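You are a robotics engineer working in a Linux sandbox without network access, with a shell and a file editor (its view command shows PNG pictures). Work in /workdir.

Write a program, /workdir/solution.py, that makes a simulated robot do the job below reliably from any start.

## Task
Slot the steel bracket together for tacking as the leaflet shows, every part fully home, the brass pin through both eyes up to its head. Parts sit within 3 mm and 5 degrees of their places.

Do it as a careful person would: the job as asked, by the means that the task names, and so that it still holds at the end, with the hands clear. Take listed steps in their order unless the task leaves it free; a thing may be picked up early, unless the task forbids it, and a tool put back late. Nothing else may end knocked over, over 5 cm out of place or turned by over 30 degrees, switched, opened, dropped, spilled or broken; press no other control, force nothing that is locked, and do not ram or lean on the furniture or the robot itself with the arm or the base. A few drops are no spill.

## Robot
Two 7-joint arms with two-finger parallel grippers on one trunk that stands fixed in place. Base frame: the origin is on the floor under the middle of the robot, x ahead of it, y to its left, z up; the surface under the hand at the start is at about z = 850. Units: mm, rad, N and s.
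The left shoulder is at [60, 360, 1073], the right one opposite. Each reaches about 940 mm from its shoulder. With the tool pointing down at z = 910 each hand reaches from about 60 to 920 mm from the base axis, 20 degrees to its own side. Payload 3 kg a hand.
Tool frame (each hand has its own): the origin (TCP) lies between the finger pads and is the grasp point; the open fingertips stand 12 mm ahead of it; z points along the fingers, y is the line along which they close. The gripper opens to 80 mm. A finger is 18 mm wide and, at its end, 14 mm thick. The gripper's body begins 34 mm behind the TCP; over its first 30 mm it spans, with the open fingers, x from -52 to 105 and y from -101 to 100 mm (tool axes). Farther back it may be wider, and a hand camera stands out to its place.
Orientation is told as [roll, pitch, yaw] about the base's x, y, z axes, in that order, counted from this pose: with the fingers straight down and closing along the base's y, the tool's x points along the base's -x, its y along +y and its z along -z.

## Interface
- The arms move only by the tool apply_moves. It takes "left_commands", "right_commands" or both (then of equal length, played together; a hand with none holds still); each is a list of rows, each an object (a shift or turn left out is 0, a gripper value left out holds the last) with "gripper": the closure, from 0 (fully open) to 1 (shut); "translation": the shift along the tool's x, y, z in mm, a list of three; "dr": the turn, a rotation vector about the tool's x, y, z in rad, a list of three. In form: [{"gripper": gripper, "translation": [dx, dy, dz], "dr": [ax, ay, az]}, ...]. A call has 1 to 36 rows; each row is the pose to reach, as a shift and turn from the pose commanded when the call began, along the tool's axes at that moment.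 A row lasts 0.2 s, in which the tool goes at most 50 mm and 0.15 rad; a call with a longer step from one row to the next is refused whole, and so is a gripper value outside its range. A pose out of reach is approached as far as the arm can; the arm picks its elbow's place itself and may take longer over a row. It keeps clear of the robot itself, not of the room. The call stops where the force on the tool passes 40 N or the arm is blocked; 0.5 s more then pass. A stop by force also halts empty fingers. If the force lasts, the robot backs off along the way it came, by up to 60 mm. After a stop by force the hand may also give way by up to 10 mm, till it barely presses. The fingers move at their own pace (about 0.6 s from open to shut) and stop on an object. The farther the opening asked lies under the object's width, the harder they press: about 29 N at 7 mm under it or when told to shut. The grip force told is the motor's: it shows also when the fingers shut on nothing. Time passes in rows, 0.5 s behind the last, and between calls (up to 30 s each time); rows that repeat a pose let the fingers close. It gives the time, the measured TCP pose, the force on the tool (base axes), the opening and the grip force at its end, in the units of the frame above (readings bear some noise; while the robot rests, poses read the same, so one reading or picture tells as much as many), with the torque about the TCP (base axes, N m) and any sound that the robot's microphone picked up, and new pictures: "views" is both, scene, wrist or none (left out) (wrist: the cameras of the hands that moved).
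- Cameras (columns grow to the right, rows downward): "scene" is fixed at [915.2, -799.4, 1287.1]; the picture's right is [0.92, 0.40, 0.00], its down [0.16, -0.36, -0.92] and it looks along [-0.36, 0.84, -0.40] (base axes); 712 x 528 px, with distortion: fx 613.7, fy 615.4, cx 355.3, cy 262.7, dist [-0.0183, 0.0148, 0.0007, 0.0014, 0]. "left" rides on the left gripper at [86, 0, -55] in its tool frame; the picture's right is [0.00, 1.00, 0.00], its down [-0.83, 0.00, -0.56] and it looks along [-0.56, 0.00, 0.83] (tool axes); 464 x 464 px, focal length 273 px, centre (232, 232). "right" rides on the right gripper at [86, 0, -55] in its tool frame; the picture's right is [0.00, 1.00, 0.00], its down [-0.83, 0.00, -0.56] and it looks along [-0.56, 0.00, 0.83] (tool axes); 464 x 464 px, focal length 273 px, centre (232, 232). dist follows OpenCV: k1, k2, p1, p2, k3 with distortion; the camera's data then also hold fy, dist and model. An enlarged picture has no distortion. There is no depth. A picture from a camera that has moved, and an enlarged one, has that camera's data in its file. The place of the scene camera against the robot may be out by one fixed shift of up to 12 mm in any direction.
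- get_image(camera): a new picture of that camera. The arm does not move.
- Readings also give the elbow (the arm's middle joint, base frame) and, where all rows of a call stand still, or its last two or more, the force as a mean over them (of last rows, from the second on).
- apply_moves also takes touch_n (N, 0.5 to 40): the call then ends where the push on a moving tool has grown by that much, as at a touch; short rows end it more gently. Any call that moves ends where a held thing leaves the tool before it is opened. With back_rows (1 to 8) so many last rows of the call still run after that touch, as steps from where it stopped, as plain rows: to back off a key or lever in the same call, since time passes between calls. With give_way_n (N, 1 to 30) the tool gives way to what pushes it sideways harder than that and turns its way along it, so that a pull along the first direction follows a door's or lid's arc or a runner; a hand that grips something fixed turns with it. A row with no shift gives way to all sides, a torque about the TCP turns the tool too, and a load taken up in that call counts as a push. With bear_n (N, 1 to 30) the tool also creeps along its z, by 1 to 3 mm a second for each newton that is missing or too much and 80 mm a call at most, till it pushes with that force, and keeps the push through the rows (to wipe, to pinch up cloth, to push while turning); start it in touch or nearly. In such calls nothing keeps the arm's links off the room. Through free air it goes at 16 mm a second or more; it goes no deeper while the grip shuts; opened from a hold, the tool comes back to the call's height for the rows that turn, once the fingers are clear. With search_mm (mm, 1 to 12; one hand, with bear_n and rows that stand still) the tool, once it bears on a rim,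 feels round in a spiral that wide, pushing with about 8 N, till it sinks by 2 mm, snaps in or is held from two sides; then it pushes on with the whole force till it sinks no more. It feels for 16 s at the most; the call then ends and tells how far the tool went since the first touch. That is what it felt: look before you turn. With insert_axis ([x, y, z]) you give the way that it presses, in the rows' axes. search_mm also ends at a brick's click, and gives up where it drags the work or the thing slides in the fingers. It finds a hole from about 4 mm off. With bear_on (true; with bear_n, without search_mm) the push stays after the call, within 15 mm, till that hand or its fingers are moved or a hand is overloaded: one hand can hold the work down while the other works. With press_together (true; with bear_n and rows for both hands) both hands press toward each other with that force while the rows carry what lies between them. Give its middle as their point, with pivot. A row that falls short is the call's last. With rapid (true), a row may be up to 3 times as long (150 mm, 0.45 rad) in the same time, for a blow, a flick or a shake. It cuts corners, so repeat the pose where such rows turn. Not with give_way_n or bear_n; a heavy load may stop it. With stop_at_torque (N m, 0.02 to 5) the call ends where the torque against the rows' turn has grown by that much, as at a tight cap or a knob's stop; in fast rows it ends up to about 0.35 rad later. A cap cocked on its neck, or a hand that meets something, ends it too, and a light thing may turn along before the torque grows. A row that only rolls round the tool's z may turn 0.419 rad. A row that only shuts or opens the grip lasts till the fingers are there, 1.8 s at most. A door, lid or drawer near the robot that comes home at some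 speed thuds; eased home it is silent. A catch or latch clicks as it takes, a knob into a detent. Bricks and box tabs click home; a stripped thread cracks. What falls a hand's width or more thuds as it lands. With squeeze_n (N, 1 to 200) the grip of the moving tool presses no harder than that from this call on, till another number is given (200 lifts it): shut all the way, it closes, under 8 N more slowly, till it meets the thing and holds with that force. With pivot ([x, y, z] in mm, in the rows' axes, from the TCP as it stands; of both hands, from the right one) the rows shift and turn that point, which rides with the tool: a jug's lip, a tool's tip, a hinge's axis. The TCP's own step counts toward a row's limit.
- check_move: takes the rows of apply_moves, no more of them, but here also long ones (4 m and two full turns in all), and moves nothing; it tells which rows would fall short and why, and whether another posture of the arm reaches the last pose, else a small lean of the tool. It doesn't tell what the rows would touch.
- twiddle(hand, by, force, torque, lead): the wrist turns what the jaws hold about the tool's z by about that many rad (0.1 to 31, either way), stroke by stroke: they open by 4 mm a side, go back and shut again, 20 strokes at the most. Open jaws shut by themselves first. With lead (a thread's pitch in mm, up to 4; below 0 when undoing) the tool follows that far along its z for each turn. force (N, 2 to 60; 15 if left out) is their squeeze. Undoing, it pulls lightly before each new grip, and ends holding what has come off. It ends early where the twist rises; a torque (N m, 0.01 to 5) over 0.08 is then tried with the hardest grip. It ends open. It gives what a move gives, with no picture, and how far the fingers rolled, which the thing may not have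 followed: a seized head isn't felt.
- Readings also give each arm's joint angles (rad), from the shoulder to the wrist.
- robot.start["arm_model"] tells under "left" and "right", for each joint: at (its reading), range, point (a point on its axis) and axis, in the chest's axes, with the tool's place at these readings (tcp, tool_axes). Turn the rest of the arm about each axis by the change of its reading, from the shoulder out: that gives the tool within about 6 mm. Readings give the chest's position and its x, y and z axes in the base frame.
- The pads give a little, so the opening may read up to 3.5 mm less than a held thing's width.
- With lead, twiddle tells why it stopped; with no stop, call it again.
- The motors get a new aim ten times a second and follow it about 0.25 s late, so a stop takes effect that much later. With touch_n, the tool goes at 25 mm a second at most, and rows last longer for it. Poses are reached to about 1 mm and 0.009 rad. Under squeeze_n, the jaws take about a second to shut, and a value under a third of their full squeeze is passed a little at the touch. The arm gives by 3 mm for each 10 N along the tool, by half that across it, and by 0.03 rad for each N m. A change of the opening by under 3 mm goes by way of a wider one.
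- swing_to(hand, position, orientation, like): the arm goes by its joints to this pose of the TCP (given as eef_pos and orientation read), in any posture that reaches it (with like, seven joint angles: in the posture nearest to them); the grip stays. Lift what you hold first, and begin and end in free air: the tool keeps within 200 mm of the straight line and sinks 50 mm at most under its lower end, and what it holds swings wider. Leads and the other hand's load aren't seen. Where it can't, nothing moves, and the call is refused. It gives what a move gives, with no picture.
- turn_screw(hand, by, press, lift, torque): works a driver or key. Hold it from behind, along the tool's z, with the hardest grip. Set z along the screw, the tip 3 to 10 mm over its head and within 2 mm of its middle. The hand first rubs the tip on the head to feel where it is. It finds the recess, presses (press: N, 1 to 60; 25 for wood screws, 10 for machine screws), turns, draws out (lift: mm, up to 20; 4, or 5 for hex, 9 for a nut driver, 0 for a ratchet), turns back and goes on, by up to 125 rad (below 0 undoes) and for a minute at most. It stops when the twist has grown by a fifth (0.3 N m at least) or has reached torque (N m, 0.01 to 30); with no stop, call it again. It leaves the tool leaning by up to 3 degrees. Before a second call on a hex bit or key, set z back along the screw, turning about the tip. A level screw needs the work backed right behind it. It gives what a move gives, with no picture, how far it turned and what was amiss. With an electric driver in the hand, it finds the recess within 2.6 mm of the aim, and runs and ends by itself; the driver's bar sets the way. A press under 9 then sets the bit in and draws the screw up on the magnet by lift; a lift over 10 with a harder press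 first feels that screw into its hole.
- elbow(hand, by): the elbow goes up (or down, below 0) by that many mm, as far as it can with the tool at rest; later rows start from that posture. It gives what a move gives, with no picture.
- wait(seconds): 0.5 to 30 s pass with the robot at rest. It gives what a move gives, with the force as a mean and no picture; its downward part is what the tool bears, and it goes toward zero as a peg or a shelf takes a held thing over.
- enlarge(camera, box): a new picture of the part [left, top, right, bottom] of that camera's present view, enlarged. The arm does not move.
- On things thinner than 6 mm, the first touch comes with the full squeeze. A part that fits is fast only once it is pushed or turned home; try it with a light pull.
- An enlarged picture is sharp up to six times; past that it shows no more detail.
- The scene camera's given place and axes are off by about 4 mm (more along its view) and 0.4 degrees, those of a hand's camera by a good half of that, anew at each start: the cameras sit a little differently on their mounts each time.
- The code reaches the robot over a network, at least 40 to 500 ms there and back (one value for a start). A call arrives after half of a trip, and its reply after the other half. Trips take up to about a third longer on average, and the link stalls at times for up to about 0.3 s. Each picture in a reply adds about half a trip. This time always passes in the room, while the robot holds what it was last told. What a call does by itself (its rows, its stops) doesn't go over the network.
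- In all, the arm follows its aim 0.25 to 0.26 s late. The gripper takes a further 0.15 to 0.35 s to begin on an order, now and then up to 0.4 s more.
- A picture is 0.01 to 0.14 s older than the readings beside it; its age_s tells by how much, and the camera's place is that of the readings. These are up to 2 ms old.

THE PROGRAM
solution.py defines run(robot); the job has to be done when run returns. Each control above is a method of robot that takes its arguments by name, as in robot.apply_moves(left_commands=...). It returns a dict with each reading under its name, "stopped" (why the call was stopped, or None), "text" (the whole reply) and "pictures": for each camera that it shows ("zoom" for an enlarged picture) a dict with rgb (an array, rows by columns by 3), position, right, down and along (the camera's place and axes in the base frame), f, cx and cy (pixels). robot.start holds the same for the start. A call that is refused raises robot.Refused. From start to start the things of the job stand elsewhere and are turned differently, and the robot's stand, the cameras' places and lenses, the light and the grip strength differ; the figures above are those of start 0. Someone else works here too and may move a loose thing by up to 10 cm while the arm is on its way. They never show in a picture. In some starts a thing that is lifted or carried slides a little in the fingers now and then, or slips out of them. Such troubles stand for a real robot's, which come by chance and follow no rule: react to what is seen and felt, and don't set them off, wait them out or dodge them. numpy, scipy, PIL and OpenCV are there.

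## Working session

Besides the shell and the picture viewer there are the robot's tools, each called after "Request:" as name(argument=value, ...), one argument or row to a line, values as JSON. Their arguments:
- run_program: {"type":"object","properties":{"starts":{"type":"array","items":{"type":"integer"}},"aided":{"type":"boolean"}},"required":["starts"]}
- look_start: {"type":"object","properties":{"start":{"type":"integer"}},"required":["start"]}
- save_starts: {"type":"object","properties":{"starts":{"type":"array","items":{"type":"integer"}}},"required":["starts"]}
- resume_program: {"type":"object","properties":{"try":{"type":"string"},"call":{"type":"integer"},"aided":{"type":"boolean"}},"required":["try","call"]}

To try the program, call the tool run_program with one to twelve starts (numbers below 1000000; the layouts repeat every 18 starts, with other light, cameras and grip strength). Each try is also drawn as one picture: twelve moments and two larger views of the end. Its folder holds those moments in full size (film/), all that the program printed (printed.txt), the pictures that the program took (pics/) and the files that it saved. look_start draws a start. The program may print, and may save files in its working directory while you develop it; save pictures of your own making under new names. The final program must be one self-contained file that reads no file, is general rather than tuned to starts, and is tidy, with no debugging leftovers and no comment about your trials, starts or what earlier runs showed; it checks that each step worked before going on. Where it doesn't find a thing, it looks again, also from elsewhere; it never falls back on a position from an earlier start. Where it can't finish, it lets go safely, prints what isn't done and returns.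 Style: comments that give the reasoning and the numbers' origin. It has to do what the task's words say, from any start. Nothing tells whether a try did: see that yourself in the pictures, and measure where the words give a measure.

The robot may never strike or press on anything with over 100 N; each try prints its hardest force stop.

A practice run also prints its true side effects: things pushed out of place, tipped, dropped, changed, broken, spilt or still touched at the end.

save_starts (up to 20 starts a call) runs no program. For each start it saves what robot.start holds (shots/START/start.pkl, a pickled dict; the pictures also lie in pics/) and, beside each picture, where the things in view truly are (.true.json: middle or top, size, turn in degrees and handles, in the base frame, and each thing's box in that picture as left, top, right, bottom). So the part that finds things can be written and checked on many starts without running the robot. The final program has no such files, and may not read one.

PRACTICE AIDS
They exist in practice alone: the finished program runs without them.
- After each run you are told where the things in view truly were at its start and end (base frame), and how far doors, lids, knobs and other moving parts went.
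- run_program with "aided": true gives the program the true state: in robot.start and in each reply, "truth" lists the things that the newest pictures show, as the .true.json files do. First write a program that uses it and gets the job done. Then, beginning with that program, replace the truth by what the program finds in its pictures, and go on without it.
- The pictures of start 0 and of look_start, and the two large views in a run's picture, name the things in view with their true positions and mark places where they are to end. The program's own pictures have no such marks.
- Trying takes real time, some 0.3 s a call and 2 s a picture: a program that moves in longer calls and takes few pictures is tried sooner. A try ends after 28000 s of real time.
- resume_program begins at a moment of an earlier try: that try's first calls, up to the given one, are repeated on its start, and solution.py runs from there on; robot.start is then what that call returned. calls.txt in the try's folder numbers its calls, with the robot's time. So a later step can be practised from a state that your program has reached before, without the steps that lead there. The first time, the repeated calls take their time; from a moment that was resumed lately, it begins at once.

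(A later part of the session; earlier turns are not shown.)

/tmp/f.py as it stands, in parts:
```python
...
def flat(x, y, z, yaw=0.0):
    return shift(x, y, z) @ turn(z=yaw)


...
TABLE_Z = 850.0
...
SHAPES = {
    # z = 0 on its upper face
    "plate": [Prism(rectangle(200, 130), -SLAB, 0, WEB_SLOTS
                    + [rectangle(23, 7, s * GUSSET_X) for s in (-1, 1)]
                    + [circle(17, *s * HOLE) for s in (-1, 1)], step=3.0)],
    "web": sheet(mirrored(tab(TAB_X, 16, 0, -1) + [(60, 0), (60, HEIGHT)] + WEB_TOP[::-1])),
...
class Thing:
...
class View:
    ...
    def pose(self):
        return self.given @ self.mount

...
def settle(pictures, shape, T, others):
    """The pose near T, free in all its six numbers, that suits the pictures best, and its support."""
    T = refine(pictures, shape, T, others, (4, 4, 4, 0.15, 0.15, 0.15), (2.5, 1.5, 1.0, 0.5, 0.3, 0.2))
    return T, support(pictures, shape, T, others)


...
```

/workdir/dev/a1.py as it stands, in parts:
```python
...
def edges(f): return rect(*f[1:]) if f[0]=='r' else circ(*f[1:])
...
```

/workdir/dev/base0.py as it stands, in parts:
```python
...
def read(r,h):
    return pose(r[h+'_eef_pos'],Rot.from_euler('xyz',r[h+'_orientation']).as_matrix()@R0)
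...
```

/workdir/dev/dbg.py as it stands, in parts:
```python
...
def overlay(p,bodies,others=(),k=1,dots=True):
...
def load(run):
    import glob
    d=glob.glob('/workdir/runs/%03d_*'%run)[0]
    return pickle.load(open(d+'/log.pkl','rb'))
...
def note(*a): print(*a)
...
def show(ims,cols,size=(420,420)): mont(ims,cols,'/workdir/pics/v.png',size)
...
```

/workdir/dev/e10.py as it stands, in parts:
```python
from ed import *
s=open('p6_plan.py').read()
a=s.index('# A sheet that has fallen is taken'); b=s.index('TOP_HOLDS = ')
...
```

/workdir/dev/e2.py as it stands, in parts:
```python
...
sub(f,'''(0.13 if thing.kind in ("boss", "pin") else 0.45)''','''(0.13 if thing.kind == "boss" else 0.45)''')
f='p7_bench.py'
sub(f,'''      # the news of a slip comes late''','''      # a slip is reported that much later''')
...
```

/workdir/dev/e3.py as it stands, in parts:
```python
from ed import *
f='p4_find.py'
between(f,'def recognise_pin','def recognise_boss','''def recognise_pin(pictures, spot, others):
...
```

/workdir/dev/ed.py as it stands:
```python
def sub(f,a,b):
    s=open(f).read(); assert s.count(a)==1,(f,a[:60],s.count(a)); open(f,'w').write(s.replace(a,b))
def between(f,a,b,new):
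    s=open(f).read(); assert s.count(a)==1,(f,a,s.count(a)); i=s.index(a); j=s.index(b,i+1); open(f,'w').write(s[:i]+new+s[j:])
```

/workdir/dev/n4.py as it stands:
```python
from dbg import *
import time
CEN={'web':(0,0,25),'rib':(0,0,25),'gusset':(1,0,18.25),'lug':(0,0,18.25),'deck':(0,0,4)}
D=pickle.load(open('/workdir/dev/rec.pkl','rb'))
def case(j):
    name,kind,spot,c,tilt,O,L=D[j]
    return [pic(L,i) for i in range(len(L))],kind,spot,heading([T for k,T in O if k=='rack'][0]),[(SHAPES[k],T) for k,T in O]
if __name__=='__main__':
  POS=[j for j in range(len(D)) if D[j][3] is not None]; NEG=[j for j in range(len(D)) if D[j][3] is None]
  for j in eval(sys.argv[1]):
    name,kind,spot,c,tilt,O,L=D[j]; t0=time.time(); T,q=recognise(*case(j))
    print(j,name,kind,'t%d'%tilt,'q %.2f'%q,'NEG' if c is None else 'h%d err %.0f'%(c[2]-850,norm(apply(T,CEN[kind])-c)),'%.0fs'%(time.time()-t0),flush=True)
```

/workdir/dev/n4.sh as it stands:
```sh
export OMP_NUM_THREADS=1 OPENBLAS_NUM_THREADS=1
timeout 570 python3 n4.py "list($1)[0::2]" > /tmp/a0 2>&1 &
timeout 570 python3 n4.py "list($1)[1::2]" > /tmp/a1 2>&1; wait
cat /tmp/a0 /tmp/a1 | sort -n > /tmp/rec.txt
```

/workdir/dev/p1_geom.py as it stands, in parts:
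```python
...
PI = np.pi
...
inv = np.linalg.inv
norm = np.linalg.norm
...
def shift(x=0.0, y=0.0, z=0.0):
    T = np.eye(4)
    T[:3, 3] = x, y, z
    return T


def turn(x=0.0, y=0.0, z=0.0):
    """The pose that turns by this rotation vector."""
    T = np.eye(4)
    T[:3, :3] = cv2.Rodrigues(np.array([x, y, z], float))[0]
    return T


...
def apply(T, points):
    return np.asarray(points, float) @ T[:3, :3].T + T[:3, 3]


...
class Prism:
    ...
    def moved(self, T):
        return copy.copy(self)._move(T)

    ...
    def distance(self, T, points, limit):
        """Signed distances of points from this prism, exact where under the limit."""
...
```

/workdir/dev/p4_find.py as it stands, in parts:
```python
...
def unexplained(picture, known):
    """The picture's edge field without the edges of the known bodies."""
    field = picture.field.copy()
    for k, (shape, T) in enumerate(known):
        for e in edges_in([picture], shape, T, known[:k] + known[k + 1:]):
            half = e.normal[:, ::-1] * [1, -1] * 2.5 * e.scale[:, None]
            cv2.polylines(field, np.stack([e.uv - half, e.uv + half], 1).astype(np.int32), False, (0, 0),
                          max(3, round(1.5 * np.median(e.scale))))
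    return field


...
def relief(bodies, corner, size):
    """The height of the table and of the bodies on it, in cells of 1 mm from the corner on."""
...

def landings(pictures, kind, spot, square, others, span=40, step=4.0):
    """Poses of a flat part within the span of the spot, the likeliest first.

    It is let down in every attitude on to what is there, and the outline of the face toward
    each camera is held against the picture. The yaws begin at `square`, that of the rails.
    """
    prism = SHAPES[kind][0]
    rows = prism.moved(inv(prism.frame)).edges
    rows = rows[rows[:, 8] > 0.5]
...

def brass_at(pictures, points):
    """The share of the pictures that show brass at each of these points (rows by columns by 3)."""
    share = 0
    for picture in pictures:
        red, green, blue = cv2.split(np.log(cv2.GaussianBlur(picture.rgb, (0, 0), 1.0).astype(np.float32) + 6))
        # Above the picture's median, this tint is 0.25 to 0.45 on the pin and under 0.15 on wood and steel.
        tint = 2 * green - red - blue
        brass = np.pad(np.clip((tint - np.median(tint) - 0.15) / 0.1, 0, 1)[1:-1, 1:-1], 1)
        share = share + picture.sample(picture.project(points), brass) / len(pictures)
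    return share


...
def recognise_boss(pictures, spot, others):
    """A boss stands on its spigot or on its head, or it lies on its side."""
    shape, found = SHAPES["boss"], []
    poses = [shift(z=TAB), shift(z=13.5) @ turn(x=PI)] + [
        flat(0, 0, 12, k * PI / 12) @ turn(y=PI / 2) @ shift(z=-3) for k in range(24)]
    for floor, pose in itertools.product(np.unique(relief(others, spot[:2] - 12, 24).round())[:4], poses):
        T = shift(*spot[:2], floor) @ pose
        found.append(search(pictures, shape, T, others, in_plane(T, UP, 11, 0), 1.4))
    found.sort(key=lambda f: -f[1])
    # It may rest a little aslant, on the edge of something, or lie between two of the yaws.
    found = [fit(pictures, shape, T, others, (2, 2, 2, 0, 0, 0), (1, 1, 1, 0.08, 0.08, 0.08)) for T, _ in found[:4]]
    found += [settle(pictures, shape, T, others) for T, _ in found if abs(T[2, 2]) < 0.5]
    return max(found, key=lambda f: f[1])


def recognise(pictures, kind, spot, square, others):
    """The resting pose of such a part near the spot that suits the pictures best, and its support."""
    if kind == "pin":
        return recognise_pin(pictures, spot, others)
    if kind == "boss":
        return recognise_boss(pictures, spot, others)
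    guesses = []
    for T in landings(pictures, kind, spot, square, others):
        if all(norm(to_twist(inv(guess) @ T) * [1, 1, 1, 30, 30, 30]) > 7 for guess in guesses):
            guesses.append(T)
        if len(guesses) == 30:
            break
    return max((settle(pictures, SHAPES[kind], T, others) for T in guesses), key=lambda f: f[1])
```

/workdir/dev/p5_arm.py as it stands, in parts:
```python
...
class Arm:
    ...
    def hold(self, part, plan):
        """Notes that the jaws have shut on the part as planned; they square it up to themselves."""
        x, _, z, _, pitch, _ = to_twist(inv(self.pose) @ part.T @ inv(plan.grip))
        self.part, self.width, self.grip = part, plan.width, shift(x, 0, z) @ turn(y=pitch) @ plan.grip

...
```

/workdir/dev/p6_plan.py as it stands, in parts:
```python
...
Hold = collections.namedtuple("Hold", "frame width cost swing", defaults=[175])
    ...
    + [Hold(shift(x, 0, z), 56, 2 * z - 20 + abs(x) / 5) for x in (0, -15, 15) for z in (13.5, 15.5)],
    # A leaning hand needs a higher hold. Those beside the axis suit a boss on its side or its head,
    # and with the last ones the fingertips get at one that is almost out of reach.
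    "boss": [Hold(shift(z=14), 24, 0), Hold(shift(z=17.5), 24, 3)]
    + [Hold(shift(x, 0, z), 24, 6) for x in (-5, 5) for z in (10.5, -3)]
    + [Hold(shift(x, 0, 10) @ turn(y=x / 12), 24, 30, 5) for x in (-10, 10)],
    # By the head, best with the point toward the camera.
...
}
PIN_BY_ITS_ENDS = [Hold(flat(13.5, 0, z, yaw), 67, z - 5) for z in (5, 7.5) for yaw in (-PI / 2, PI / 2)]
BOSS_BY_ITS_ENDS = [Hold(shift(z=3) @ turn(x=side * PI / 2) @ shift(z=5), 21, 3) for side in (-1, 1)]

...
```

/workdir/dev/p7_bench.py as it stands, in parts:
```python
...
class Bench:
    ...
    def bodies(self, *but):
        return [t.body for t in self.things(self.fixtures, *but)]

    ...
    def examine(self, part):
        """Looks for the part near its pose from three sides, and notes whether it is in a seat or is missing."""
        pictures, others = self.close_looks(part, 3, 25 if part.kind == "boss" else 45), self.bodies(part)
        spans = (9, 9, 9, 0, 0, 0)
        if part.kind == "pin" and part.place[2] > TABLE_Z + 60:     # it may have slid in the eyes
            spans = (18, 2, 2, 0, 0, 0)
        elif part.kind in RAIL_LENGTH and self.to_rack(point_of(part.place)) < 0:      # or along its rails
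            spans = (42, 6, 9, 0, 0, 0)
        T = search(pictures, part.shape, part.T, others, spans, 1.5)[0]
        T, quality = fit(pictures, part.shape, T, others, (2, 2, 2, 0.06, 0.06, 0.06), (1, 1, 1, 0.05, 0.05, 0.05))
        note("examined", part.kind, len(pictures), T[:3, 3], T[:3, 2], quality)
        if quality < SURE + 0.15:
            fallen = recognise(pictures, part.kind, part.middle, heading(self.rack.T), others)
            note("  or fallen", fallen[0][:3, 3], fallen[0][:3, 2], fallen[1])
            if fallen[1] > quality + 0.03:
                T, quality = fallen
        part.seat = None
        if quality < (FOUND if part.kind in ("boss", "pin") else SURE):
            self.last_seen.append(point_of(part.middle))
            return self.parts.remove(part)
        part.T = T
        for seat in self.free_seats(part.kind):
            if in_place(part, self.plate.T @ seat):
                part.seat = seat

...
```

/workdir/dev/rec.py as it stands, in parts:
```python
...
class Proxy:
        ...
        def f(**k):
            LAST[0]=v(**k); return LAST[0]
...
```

View /workdir/pics/v.png

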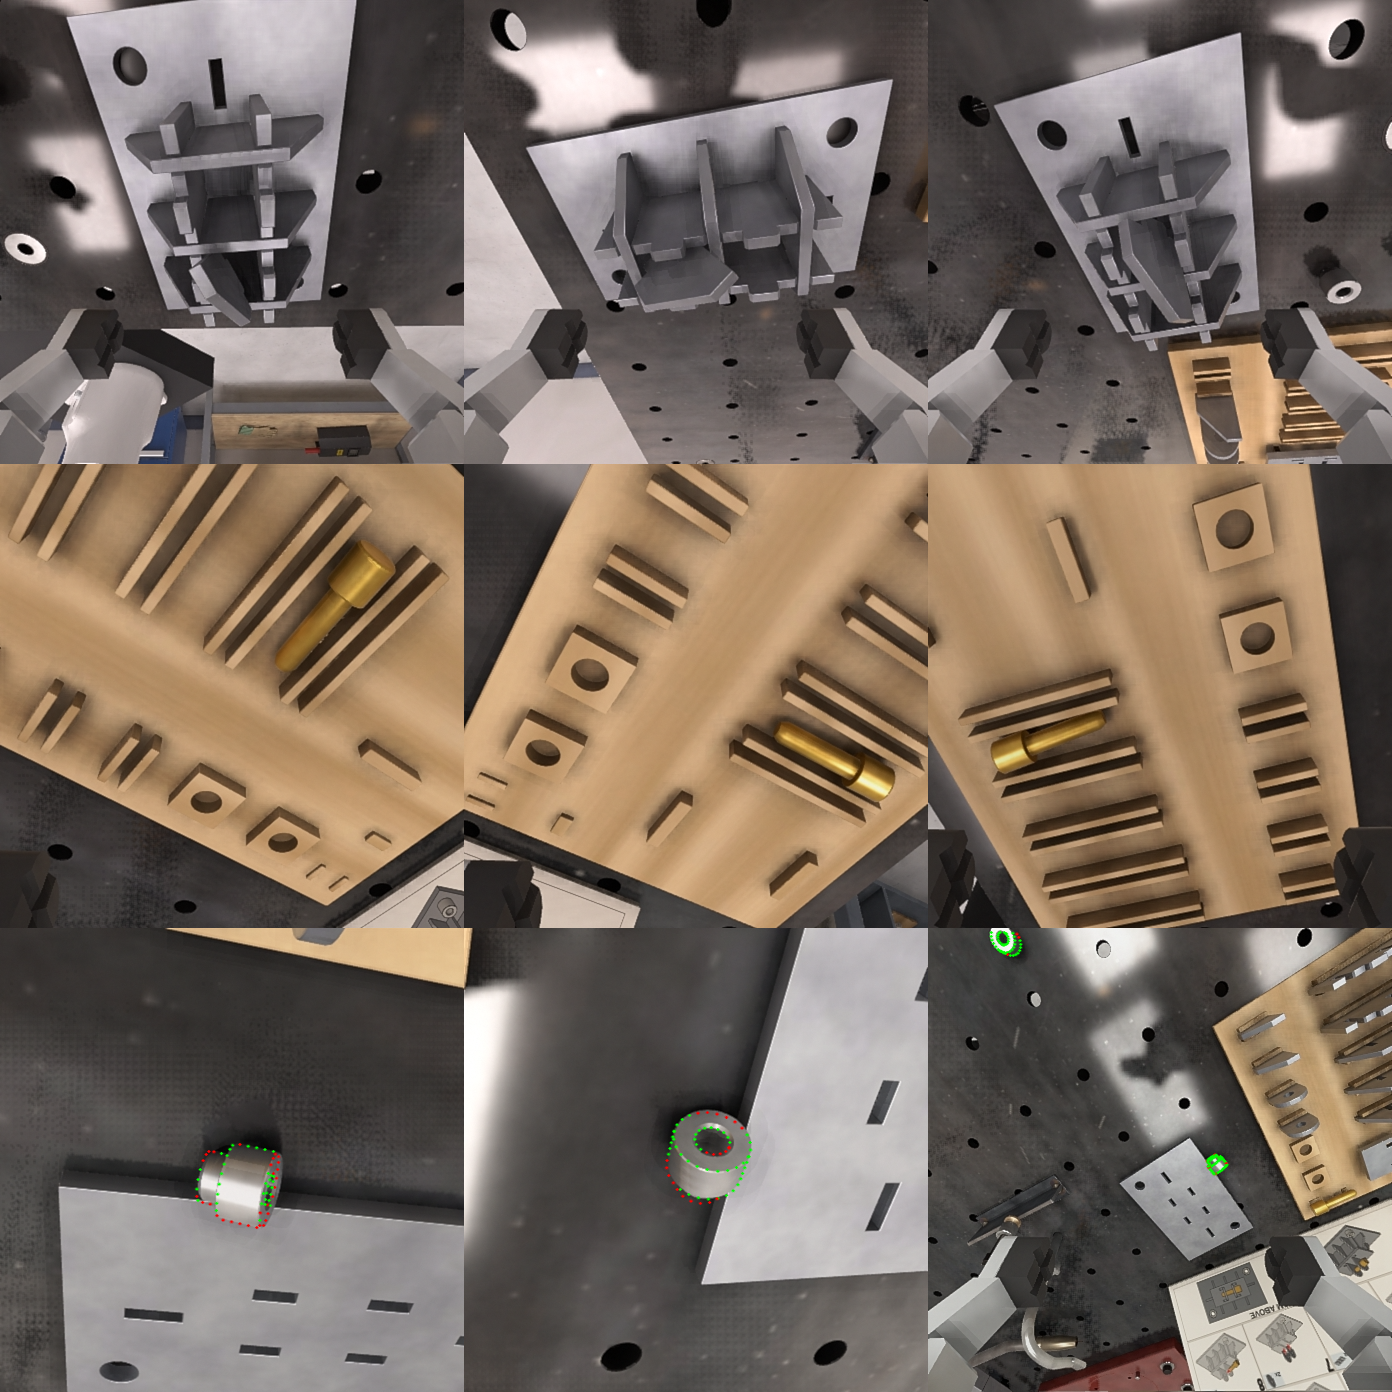

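```bash
cd /workdir/dev; sed -n '/class Prism/,/^def block/p' p1_geom.py | sed -n '/def distance/,/def hides/p'; cat > /tmp/e.py <<'EOF'
from ed import sub
s=open('p4_find.py').read()
a=s.index('def landings'); b=s.index('def brass_at')
s=s[:a]+'''class Outline:
    """Holds the outline of a flat part's near face against some pictures, in many poses at once."""

    def __init__(self, prism, pictures, spot, others):
        rows = prism.moved(inv(prism.frame)).edges
        rows = rows[rows[:, 8] > 0.5]
        rows = rows[::1 + len(rows) // 70]
        self.points, self.tangents, self.half = (rows[:, :3] - prism.middle) * [1, 1, 0], rows[:, 3:6], prism.half[2]
        self.pictures, self.fields = pictures, None
        self.sharp = [0.2 * picture.field + 0.8 * unexplained(picture, others) for picture in pictures]
        self.scales = [picture.f / norm(picture.pose[:3, 3] - spot) for picture in pictures]

    def blur(self, mm):
        self.fields = [cv2.GaussianBlur(field, (0, 0), mm * scale) for field, scale in zip(self.sharp, self.scales)]

    def scores(self, turns, middles):
        """How well the pictures confirm it at each of the middles, with one turn for each or for all."""
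        total = 0
        for picture, field in zip(self.pictures, self.fields):
            back = inv(picture.pose)
            R, places = back[:3, :3] @ turns, apply(back, middles)
            places -= R[..., 2] * self.half * np.sign((R[..., 2] * places).sum(1))[:, None]
            x, y, z = (places[..., None].astype(np.float32) + (R @ self.points.T).astype(np.float32)).swapaxes(0, 1)
            x, y = x / z, y / z
            seen = cv2.remap(field, x * picture.f + np.float32(picture.centre[0] - 0.5),
                             y * picture.f + np.float32(picture.centre[1] - 0.5), cv2.INTER_NEAREST)
            # Under one turn, the edges run nearly the same way at all the middles.
            if len(R) == 1:
                x, y = x.mean(0), y.mean(0)
            along = R @ self.tangents.T
            u, v = along[:, 0] - x * along[:, 2], along[:, 1] - y * along[:, 2]
            normals = np.stack([v * v - u * u, -2 * u * v], -1) / (np.hypot(u, v)[..., None] + 1e-9)
            total = total + (seen * normals.astype(np.float32)).sum((1, 2))
        return total


def landings(pictures, kind, spot, square, others, span=40, step=4.0):
    """Poses of a flat part within the span of the spot, the likeliest first.

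    It is let down in every attitude on to what is there. The yaws begin at `square`, that of the rails.
    """
    prism = SHAPES[kind][0]
    outline = Outline(prism, pictures, spot, others)
    outline.blur(step / 2)
    grid = spot[:2] + np.mgrid[-span:span + 1:step, -span:span + 1:step].reshape(2, -1).T
    corner = spot[:2] - span - 80
    heights = relief(others, corner, 2 * (span + 80))
    # A part that lies against something would be put on top of it, so all things are also tried 6 mm slimmer.
    slim = cv2.erode(heights, np.ones((13, 13)))
    faces = [turn(), turn(y=PI)] if kind == "gusset" else [turn()]
    attitudes = [turn(x=slope) @ turn(z=2 * PI * k / count) @ face
                 for slope, count in SLOPES for k in range(count) for face in faces]
    yaws = square + np.linspace(0, 2 * PI, 4 * round(norm(prism.half) / step), endpoint=False)
    found = []
    for attitude, yaw in itertools.product(attitudes, yaws):
        R = (turn(z=yaw) @ attitude)[:3, :3]
        points = outline.points @ R.T
        u, v = ((grid[:, k, None] - corner[k] + points[:, k] + 0.5).astype(np.int32) for k in (0, 1))
        high, low = ((chart[v, u] - points[:, 2]).max(1) + abs(R[2, 2]) * prism.half[2] for chart in (heights, slim))
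        middles = np.vstack([np.c_[grid, high], np.c_[grid, low][low < high - 2]])
        scores = outline.scores(R[None], middles)
        found.append((scores.max(), R, middles[scores.argmax()]))
    scores, turns, middles = map(np.array, zip(*found))
    # Ever fewer of the best ones are varied by ever less, in ever sharper pictures.
    random = np.random.default_rng(0)
    for count, spread in zip((400, 300, 200, 150, 100, 100, 100), (2.2, 1.8, 1.5, 1.2, 0.9, 0.7, 0.5)):
        outline.blur(0.4 + 0.7 * spread)
        keep = np.argsort(-scores)[:count]
        scores, turns, middles = np.full(count, -np.inf), turns[keep], middles[keep]
        for change in spread * np.vstack([np.zeros(6), random.normal(size=(30, 6))]):
            tried = turn(*1.5 * change[3:] / norm(prism.half))[:3, :3] @ turns, middles + change[:3]
            new = outline.scores(*tried)
            better = new > scores
            scores[better], turns[better], middles[better] = new[better], tried[0][better], tried[1][better]
    poses = np.tile(np.eye(4), (len(scores), 1, 1))
    poses[:, :3, :3], poses[:, :3, 3] = turns, middles
    return poses[np.argsort(-scores)] @ shift(*-prism.middle) @ inv(prism.frame)


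def possible(shape, T, others):
    """Whether a body can be at T. One inside other things would borrow their edges."""
    points = np.vstack([apply(T, prism.edges[:, :3]) for prism in shape])
    apart = np.min([points[:, 2] - TABLE_Z] + [prism.distance(pose, points, 1) for solid, pose in others
                                               for prism in solid], axis=0)
    return apart.min() > -5 and np.mean(apart < -2.2) < 0.05


'''+s[b:]
open('p4_find.py','w').write(s)
sub('p4_find.py','''        if len(guesses) == 30:
            break
    return max((settle(pictures, SHAPES[kind], T, others) for T in guesses), key=lambda f: f[1])''','''        if len(guesses) == 15:
            break
    found = [settle(pictures, SHAPES[kind], T, others) for T in guesses]
    return max(((T, quality * possible(SHAPES[kind], T, others)) for T, quality in found), key=lambda f: f[1])''')
sub('n4.py',"""'%.0fs'%(time.time()-t0)""","""'%.0fs'%(time.time()-t0),'pen %.1f'%min((p.distance(P,Thing(kind,T).points,1).min() for k,P in O for p in SHAPES[k])),'tab %.1f'%(Thing(kind,T).points[:,2].min()-850)""")
EOF
PYTHONPATH=. python3 /tmp/e.py; sh n4.sh POS; cat /tmp/rec.txt
```

```text
    def distance(self, T, points, limit):
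        """Signed distances of points from this prism, exact where under the limit."""
        p = apply(inv(T @ self.frame), points)
        outside = np.abs(p - self.middle) - self.half
        result = np.maximum(np.maximum(outside[:, 0], outside[:, 1]), outside[:, 2])
        k = np.flatnonzero(result < limit)
        if len(k):
            e, w = self.b - self.a, p[k, None, :2] - self.a
            s = np.clip((w * e).sum(2) / (e * e).sum(1), 0, 1)
            d = np.sqrt(((w - s[..., None] * e) ** 2).sum(2).min(1))
            d = np.where(self._inside(p[k, :2]), -d, d)
            h = outside[k, 2]
            result[k] = np.where((d > 0) & (h > 0), np.hypot(d, h), np.maximum(d, h))
        return result


def joined(bodies):
    """One shape of several bodies (a shape and its pose), in the frame of the first."""
    back = inv(bodies[0][1])
    return [prism.moved(back @ T) for shape, T in bodies for prism in shape]


def block(sx, sy, low, high, x=0.0, y=0.0, step=2.5):
0 029_start15:15 lug t90 q 0.25 h20 err 72 4s pen 109.6 tab 6.7
2 029_start15:22 web t90 q 0.79 h3 err 1 11s pen 7.9 tab -0.2
3 029_start17:16 lug t90 q 0.69 h3 err 1 4s pen 133.9 tab -0.5
4 029_start17:19 lug t90 q 0.70 h3 err 1 3s pen 173.6 tab -0.7
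6 029_start17:26 web t59 q 0.71 h18 err 1 15s pen 0.5 tab -0.8
7 029_start17:29 web t90 q 0.72 h3 err 1 11s pen 10.5 tab -0.1
8 029_start17:32 web t90 q 0.71 h3 err 1 13s pen 10.9 tab -0.2
9 029_start17:35 web t90 q 0.70 h3 err 1 11s pen 9.6 tab -0.3
10 029_start4:16 lug t90 q 0.71 h3 err 2 5s pen 127.7 tab -0.5
11 029_start4:19 lug t90 q 0.65 h3 err 1 4s pen 163.5 tab -0.8
12 029_start4:22 lug t90 q 0.68 h3 err 2 6s pen 161.6 tab -0.2
13 029_start4:26 web t64 q 0.61 h16 err 2 14s pen 0.3 tab 0.2
14 029_start4:29 web t90 q 0.67 h3 err 2 11s pen 4.9 tab -0.2
15 029_start4:32 web t90 q 0.65 h3 err 2 12s pen 5.0 tab -0.1
16 029_start4:35 web t90 q 0.69 h3 err 2 14s pen 2.6 tab -0.3
20 030_start0:69 rib t90 q 0.79 h28 err 1 10s pen 0.4 tab 24.5
21 030_start10:96 deck t13 q 0.72 h24 err 1 12s pen 0.3 tab 5.6
22 030_start10:111 lug t70 q 0.76 h13 err 2 5s pen -0.4 tab -0.4
24 030_start11:103 gusset t30 q 0.34 h67 err 77 8s pen 0.9 tab 1.2
26 030_start145:115 lug t131 q 0.66 h19 err 1 6s pen -0.8 tab -0.5
28 030_start145:121 lug t131 q 0.77 h19 err 1 5s pen 0.5 tab -0.3
36 030_start15:84 gusset t77 q 0.85 h8 err 1 9s pen 0.2 tab -0.2
40 030_start16:131 lug t95 q 0.71 h20 err 1 4s pen -0.0 tab -0.0
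41 030_start2:72 gusset t149 q 0.77 h19 err 1 7s pen 0.2 tab -0.2
44 030_start4:85 gusset t107 q 0.64 h10 err 2 7s pen -0.6 tab 0.6
46 030_start4:36 web t92 q 0.65 h13 err 1 12s pen -1.0 tab 7.0
47 030_start6:55 web t90 q 0.77 h11 err 2 8s pen -0.5 tab 7.5
50 030_start6:103 rib t87 q 0.81 h11 err 1 8s pen -2.8 tab 0.1
55 030_start8:142 lug t90 q 0.42 h28 err 61 5s pen -0.4 tab 3.8
57 030_start8:81 gusset t82 q 0.74 h9 err 2 7s pen 0.0 tab 0.4
58 030_start8:145 lug t90 q 0.23 h28 err 87 6s pen 20.3 tab 4.4
61 030_start8:154 lug t90 q 0.65 h28 err 1 6s pen -0.4 tab 7.6
```

```bash
cd /workdir/dev; cat > n6.py <<'EOF'
from n4 import *
import os
def brute(j):
    P,kind,spot,sq,O=case(j); c=D[j][3]; prism=SHAPES[kind][0]; o=Outline(prism,P,spot,O); o.blur(1.2)
    R=Rotation.random(60000,random_state=0).as_matrix(); z=(R@inv(prism.frame)[:3,:3])[:,2,2]; R=R[np.abs(np.degrees(np.arccos(z))-D[j][4])<4][:6000]
    s=o.scores(R,np.tile(c,(len(R),1))); out=[]
    for k in np.argsort(-s)[:20]:
        T=shift(*c); T[:3,:3]=R[k]; out.append(settle(P,SHAPES[kind],T@shift(*-prism.middle)@inv(prism.frame),O))
    return max(out,key=lambda f:f[1])
TR={j:brute(j) for j in (0,24,55,58)}; pickle.dump(TR,open('tr.pkl','wb')); ims=[]
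for j,(T,q) in TR.items():
    P,kind,spot,sq,O=case(j); prism=SHAPES[kind][0]; o=Outline(prism,P,spot,O); G=landings(*case(j))
    A=np.array([T]+list(G[[0,5,20,60]]))@prism.frame@shift(*prism.middle)
    for b in (2,.75): o.blur(b); print(j,'q %.2f'%q,b,o.scores(A[:,:3,:3],A[:,:3,3]))
    ims+=[overlay(p,[(SHAPES[kind],T),(SHAPES[kind],G[0])],O) for p in P]
show(ims[:9],3,(464,464))
EOF
python3 n6.py
```

```text
0 q 0.79 2 [10.442 16.412 16.09  15.892 14.013]
0 q 0.79 0.75 [19.319 20.257 19.752 19.031 17.24 ]
24 q 0.75 2 [ 5.988 18.714 16.97  16.093 13.321]
24 q 0.75 0.75 [13.345 22.399 20.696 19.019 16.154]
55 q 0.58 2 [ 7.514 12.711 13.102 11.655  9.442]
55 q 0.58 0.75 [19.308 21.302 20.368 18.861 14.541]
58 q 0.50 2 [ 8.139 14.789 13.027 12.291 11.518]
58 q 0.50 0.75 [16.714 18.86  17.837 16.297 14.26 ]
```

View /workdir/pics/v.png

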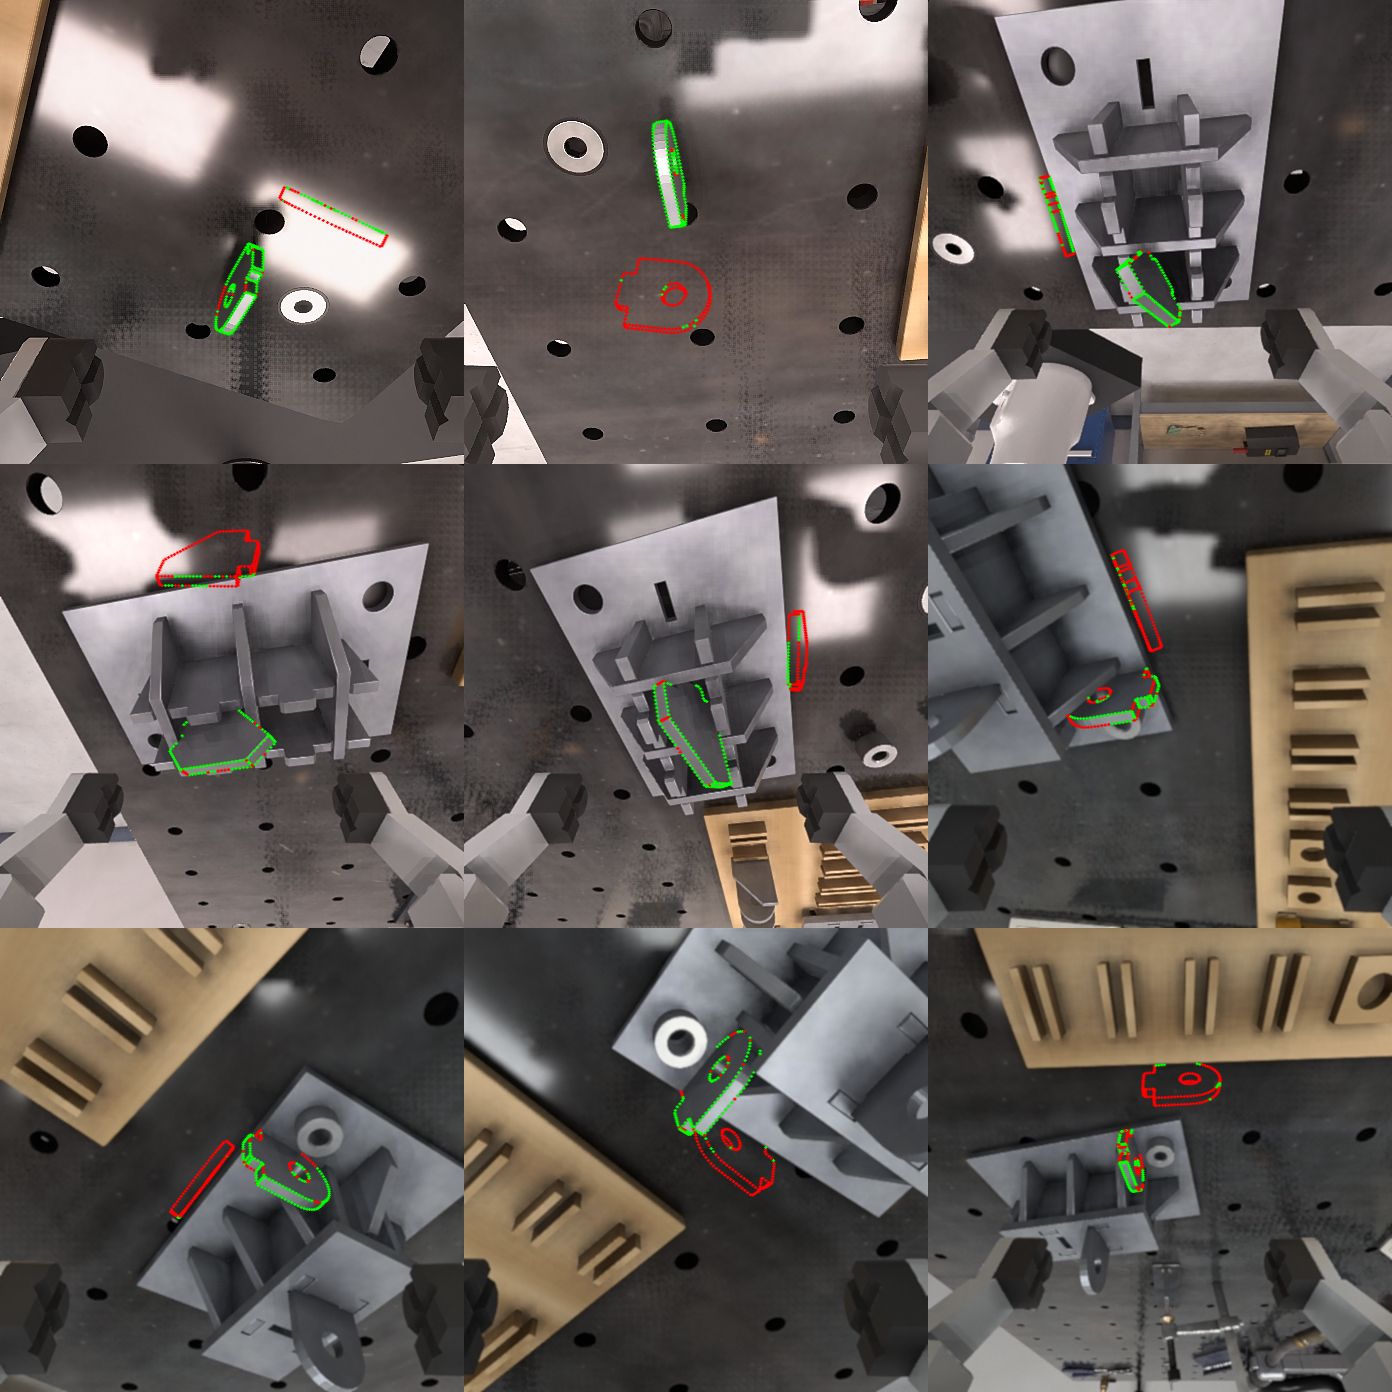

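```bash
cd /workdir/dev; cat > /tmp/e.py <<'EOF'
from ed import sub
sub('p4_find.py','''    """The picture's edge field without the edges of the known bodies."""
    field = picture.field.copy()
''','''    """The picture's edge field without the edges of the known bodies, and with little of the reflections."""
    # Reflections are blurred, so they hold little fine detail.
    grey = picture.image.mean(2)
    detail = cv2.GaussianBlur(np.abs(grey - cv2.GaussianBlur(grey, (0, 0), 1.2)), (0, 0), 1.0)
    field = picture.field * (detail / (detail + 3))[..., None]
''') if 0 else None
sub('p4_find.py','''        self.sharp = [0.2 * picture.field + 0.8 * unexplained(picture, others) for picture in pictures]
''','''        self.sharp = [(0.2 * picture.field + 0.8 * unexplained(picture, others)) * thinness(picture.field)
                      for picture in pictures]
''')
sub('p4_find.py','''class Outline:''','''def thinness(field):
    """Near 1 on a sharp edge, near 0 in the broad band that the blurred rim of a reflection makes."""
    return np.clip(1.5 - 2.2 * norm(cv2.GaussianBlur(field, (0, 0), 3), axis=2) / (norm(field, axis=2) + 0.05),
                   0, 1)[..., None]


class Outline:''')
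sub('p4_find.py','''            places -= R[..., 2] * self.half * np.sign((R[..., 2] * places).sum(1))[:, None]
''','''            facing = (R[..., 2] * places).sum(1) / norm(places, axis=1)
            places -= R[..., 2] * self.half * np.sign(facing)[:, None]
''')
sub('p4_find.py','''            total = total + (seen * normals.astype(np.float32)).sum((1, 2))
''','''            # Seen edge on, the outline covers one line twice. The root makes the pictures agree.
            score = (seen * normals.astype(np.float32)).sum((1, 2)) * np.minimum(0.55 + 2 * np.abs(facing), 1)
            total = total + np.sqrt(np.maximum(score, 0))
''')
EOF
PYTHONPATH=. python3 /tmp/e.py; cat > n7.py <<'EOF'
from n4 import *
TR=pickle.load(open('tr.pkl','rb')); ims=[]
for j,(T,q) in TR.items():
    P,kind,spot,sq,O=case(j); prism=SHAPES[kind][0]; o=Outline(prism,P,spot,O); G=landings(*case(j))
    A=np.array([T]+list(G[[0,5,20,60]]))@prism.frame@shift(*prism.middle)
    for b in (2,.75): o.blur(b); print(j,'q %.2f'%q,b,o.scores(A[:,:3,:3],A[:,:3,3]))
    print('rank',[i for i,g in enumerate(G) if norm(Thing(kind,g).middle-D[j][3])<4][:5])
    ims+=[np.dstack([np.clip(norm(f,axis=2)*400,0,255)]*3).astype(np.uint8) for f in o.sharp[:1]]
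show(ims,4,(390,390))
EOF
python3 n7.py
```

```text
0 q 0.79 2 [3.611 3.639 3.64  3.519 3.368]
0 q 0.79 0.75 [5.267 5.363 5.147 4.859 4.321]
rank [0, 1, 2, 3, 4]
24 q 0.75 2 [3.736 3.689 3.651 3.34  3.084]
24 q 0.75 0.75 [5.78  5.527 5.18  4.687 4.387]
rank [0, 1, 2, 3, 4]
55 q 0.58 2 [3.853 3.889 3.878 3.603 3.248]
55 q 0.58 0.75 [6.578 6.582 6.48  5.205 4.52 ]
rank [0, 1, 2, 3, 4]
58 q 0.50 2 [4.054 4.112 4.056 3.201 3.138]
58 q 0.50 0.75 [6.305 6.558 6.426 4.998 4.578]
rank [0, 1, 2, 3, 4]
```

View /workdir/pics/v.png

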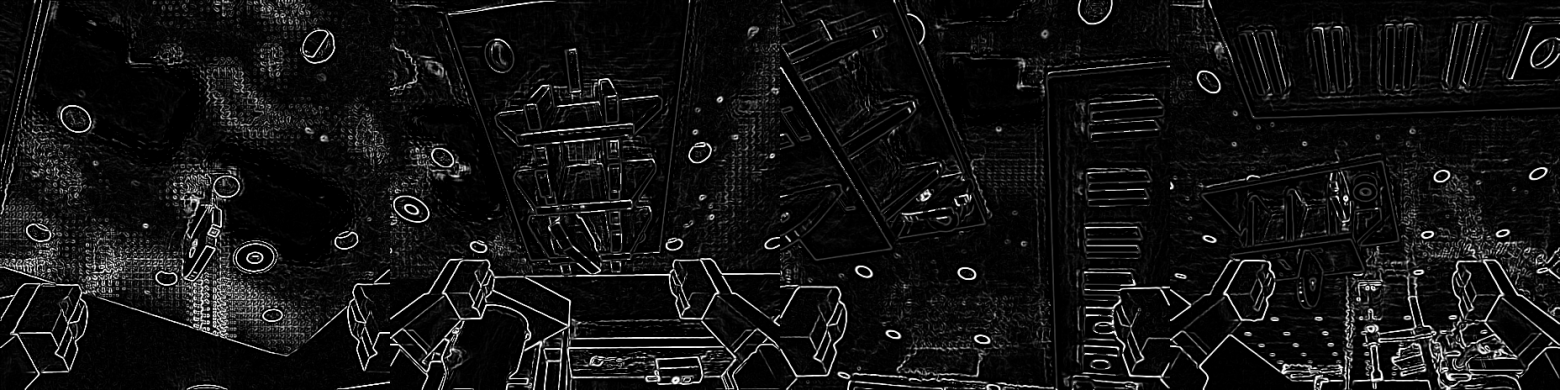

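```bash
cd /workdir/dev; cat > /tmp/e.py <<'EOF'
from ed import sub
sub('p7_bench.py','''        note("examined", part.kind''','''        quality *= part.kind in ("boss", "pin") or possible(part.shape, T, others)
        note("examined", part.kind''')
sub('p6_plan.py','''    # A leaning hand needs a higher hold. Those beside the axis suit a boss on its side or its head,
    # and with the last ones the fingertips get at one that is almost out of reach.
''','''    # A leaning hand needs a higher hold. Those beside the axis suit a boss on its side or its head. With
    # the last two sets the fingertips get at one that lies against an edge, or is almost out of reach.
''')
sub('p6_plan.py','''    + [Hold(shift(x, 0, 10) @ turn(y=x / 12)''','''    + [Hold(shift(side * x, 0, 7) @ turn(y=side * PI / 2), 24, 3 * x, 40) for side in (-1, 1) for x in (8, 10.5, 13)]
    + [Hold(shift(x, 0, 10) @ turn(y=x / 12)''')
sub('p6_plan.py','''PIN_BY_ITS_ENDS = [Hold(flat(13.5, 0, z, yaw), 67, z - 5) for z in (5, 7.5) for yaw in (-PI / 2, PI / 2)]
''','''PIN_BY_ITS_ENDS = [Hold(flat(13.5, 0, z, yaw), 67, z - 5) for z in (5, 7.5) for yaw in (-PI / 2, PI / 2)] + [
    Hold(flat(13.5, y, z, yaw + off), 67, 40 + z + abs(y) + 30 * abs(off), 15)      # if it lies against a rail
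    for y in (0, -3, 3) for z in (7.5, 10) for yaw in (-PI / 2, PI / 2) for off in (0, -0.07, 0.07, -0.14, 0.14)]
''')
sub('p4_find.py','''        flat(0, 0, 12, k * PI / 12) @ turn(y=PI / 2) @ shift(z=-3) for k in range(24)]''','''        flat(0, 0, 12, k * PI / 12) @ turn(y=tilt) @ shift(z=-3) for k in range(24) for tilt in (PI / 2, 1.2)]''')
sub('p4_find.py','or it lies on its side."""','or it lies on its side, level or with the spigot down."""')
EOF
PYTHONPATH=. python3 /tmp/e.py; sh n4.sh "range(62)"; grep -v NEG /tmp/rec.txt | awk '$6<0.6 || $9>2'; grep NEG /tmp/rec.txt | awk '{printf "%s:%s:%s ", $1,$3,$6}'
```

```text
55 030_start8:142 lug t90 q 0.58 h28 err 1 6s pen -0.3 tab 7.7
58 030_start8:145 lug t90 q 0.50 h28 err 1 6s pen -0.8 tab 7.2
1:web:0.82 5:lug:0.49 17:gusset:0.73 18:gusset:0.25 19:web:0.75 23:rib:0.73 25:gusset:0.80 27:lug:0.40 29:lug:0.31 30:web:0.77 31:rib:0.73 32:rib:0.79 33:lug:0.72 34:lug:0.71 35:rib:0.68 37:web:0.63 38:lug:0.41 39:lug:0.27 42:gusset:0.75 43:web:0.62 45:lug:0.62 48:web:0.74 49:rib:0.36 51:rib:0.80 52:rib:0.74 53:rib:0.72 54:gusset:0.83 56:gusset:0.27 59:lug:0.33 60:lug:0.34 
```

```bash
cd /workdir/dev; cat mock.py | head -70; cat gen.py | head -60
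```

```text
# kinematic dry run of the planner on the saved layouts
from dbg import *
import json,time,traceback
NOTES=[]
def _f(v): return np.array2string(v,precision=1,suppress_small=True) if isinstance(v,np.ndarray) else ('%.2f'%v if isinstance(v,(float,np.floating)) else str(v))
def note(*a): NOTES.append(' '.join(map(_f,a)))
import dbg; dbg.note=note
class R: pass
def truth_of(n):
    out={}
    for f in glob.glob(f'/workdir/shots/{n}/pics/*.true.json'):
        d=json.load(open(f)); d=d['things'] if isinstance(d,dict) else d
        for t in d: out[t['name'],tuple(t['centre'])]=t
    return list(out.values())
try: LEAF=pickle.load(open('/workdir/dev/leaf.pkl','rb'))
except Exception: LEAF={17:shift(190,218,-12)}
import os; SIGN=int(os.environ.get('SIGN',1))
def setup(n,rng=None):
    r=R(); r.start=pickle.load(open(f'/workdir/shots/{n}/start.pkl','rb')); self=Job(r)
    tr=truth_of(n); get=lambda k:[t for t in tr if k in t['name']]
    yaw=np.radians(get('web')[0]['yaw']); pin=get('pin')[0]
    T=flat(*pin['centre'][:2],862,yaw)@shift(-72.5,-147)
    self.rack=Thing('rack',T); self.leaflet=Thing('leaflet',T@LEAF.get(n,shift(190,190,-12))); self.fixtures=Thing('fixtures',T); self.clutter=np.zeros(CHART.shape[:2])
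    t=get('foot')[0]; self.plate=Thing('plate',flat(*t['centre'][:2],858,np.radians(t['yaw'])))
    self.parts=[Thing(k,T@t) for k,t in RACKED]
    for t in get('boss'):
        if t['tilt']>45: self.parts.append(Thing('boss',flat(*t['centre'][:2],862,np.radians(t['yaw'])+SIGN*PI/2)@turn(y=-PI/2)@shift(z=-3.5)))
        else: self.parts.append(Thing('boss',shift(*t['centre'])@shift(z=-3.5)))
    assert len(get('boss'))==2,n
    return self
STAT=dict(rows=0,worst=99,reach=0)
JOB=[]
def play(self,poses,gap=None,**o):
    job=JOB[0]
    if gap is not None and gap>0: self.gap=gap
    if gap==0: self.gap=job.want-1
    if 'bear_n' not in o and 'touch_n' not in o and CHECK:
        room=Room(job.things(self.part))
        for T in poses:
            r=room(self,T,self.gap); s=min(self.posture(T)[2:3])
            if r<0 and norm(T[:3,3]-self.pose[:3,3])>1 and not job.towing: NOTES.append('!! room %.1f at %s'%(r,T[:3,3].round())); STAT['worst']=min(STAT['worst'],r)
            if s<-4: NOTES.append('!! reach %.1f at %s'%(s,T[:3,3].round())); STAT['reach']=min(STAT['reach'],s)
    STAT['rows']+=len(poses)+3
    self.pose=self.aim=poses[-1]; self.reply={'stopped':None}
    if self.part: self.part.T=self.pose@self.grip
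import os; CHECK=bool(os.environ.get("CHECK"))
Arm.play=play; Arm.picture=lambda self,points=None:None
Bench.sight=lambda self,p,thing,*a,**k: thing.T
Bench.sight_load=lambda *a,**k:None
def cal(self,arm): arm.calibrated=True
Bench.calibrate=cal
_pick=Job.grasp
def pick(self,thing,plan): self.want=plan.width; _pick(self,thing,plan)
Job.grasp=pick
_tow=Job.tow
def tow(self,*a):
    self.towing=True; _tow(self,*a); self.towing=False
Job.tow=tow; Job.towing=False
def lower(self,arm,home,*a): arm.play([home@inv(arm.grip)],touch_n=1); return True
Job.lower=Job.slide_pin=lower
Job.bare=lambda s,spot:True
def dry(job,verbose=False):
    JOB[:]=[job]; NOTES.clear(); STAT.update(rows=0,worst=99,reach=0); t0=time.time(); err=''
    job.arms[0].calibrated=True
    try:
        for kind,count in COUNT.items():
            while len(job.seated(kind))<count:
                job.install(kind)
                if sum(n.startswith('set down') for n in NOTES)>6: raise Trouble('loop')
    except Trouble as e: err=repr(e)
# random fallen states: the bench before each sheet, the deck and the pin is carried
from mock import *
from scipy.optimize import minimize
def rest(job,part,xy=None,rng=None,T=None):
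    prism=part.shape[0]; F=prism.frame@shift(*prism.middle)
    g=np.mgrid[-66:67:2,-66:67:2,0:1].reshape(3,-1).T*1.; g=g[prism.distance(inv(F),g,1)<0]
    pts=np.vstack([g+[0,0,prism.half[2]],g-[0,0,prism.half[2]],apply(inv(F),prism.edges[:,:3])])
    if T is None: R0=turn(z=rng.uniform(0,2*PI))@turn(x=PI*rng.integers(2)*(part.kind!='deck'))
    else: R0=T@F; xy=R0[:2,3].copy(); R0=shift(*-R0[:3,3])@R0
    H=relief(job.bodies(part),xy-90,180)
    def h(v):
        p=apply(turn(v[0],v[1])@R0,pts); return (H[np.round(p[:,1]+90).astype(int),np.round(p[:,0]+90).astype(int)]-p[:,2]).max()+.01*norm(v)
    v=np.zeros(2)
    for s in (.2,.1,.05,.02,.01,.004):
        for _ in range(6):
            c=[v]+[v+s*level(a)[:2] for a in np.arange(16)*PI/8]; w=min(c,key=h)
            if w is v: break
            v=w
    return shift(*xy,h(v))@turn(v[0],v[1])@R0@inv(F)
if __name__=='__main__':
    out=[]; rng=np.random.default_rng(int(sys.argv[1]))
    _p=Job.pick
    def pk(self,part,plan):
        if part.kind in RAIL_LENGTH or part.kind=='deck':
            for _ in range(20):
                s=rng.uniform(.1,1); xy=(1-s)*part.middle[:2]+s*plan.goal[:2,3]+rng.normal(0,20,2)
                if self.to_edge(point_of(xy))<30: continue
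                T=rest(self,part,xy,rng); n=(T@part.shape[0].frame)[2,2]; z=Thing(part.kind,T).middle[2]
                if abs(n)>.55 and (z<888 or rng.random()<.25): break
            th=self.things(); out.append((N,[(t.kind,T if t is part else t.T,None if t.seat is None else [i for i,s in enumerate(SEATS[t.kind]) if s is t.seat][0]) for t in th],th.index(part)))
        _p(self,part,plan)
    Job.pick=pk
    for N in range(int(sys.argv[1]),12,2):
        job=setup(N); JOB[:]=[job]; job.arms[0].calibrated=True
        try:
            while job.to_do()[0]!='pin': job.install(job.to_do()[0])
        except Trouble as e: print(N,e)
        pickle.dump(out,open(f'fall{sys.argv[1]}.pkl','wb'))
    print(len(out))
```

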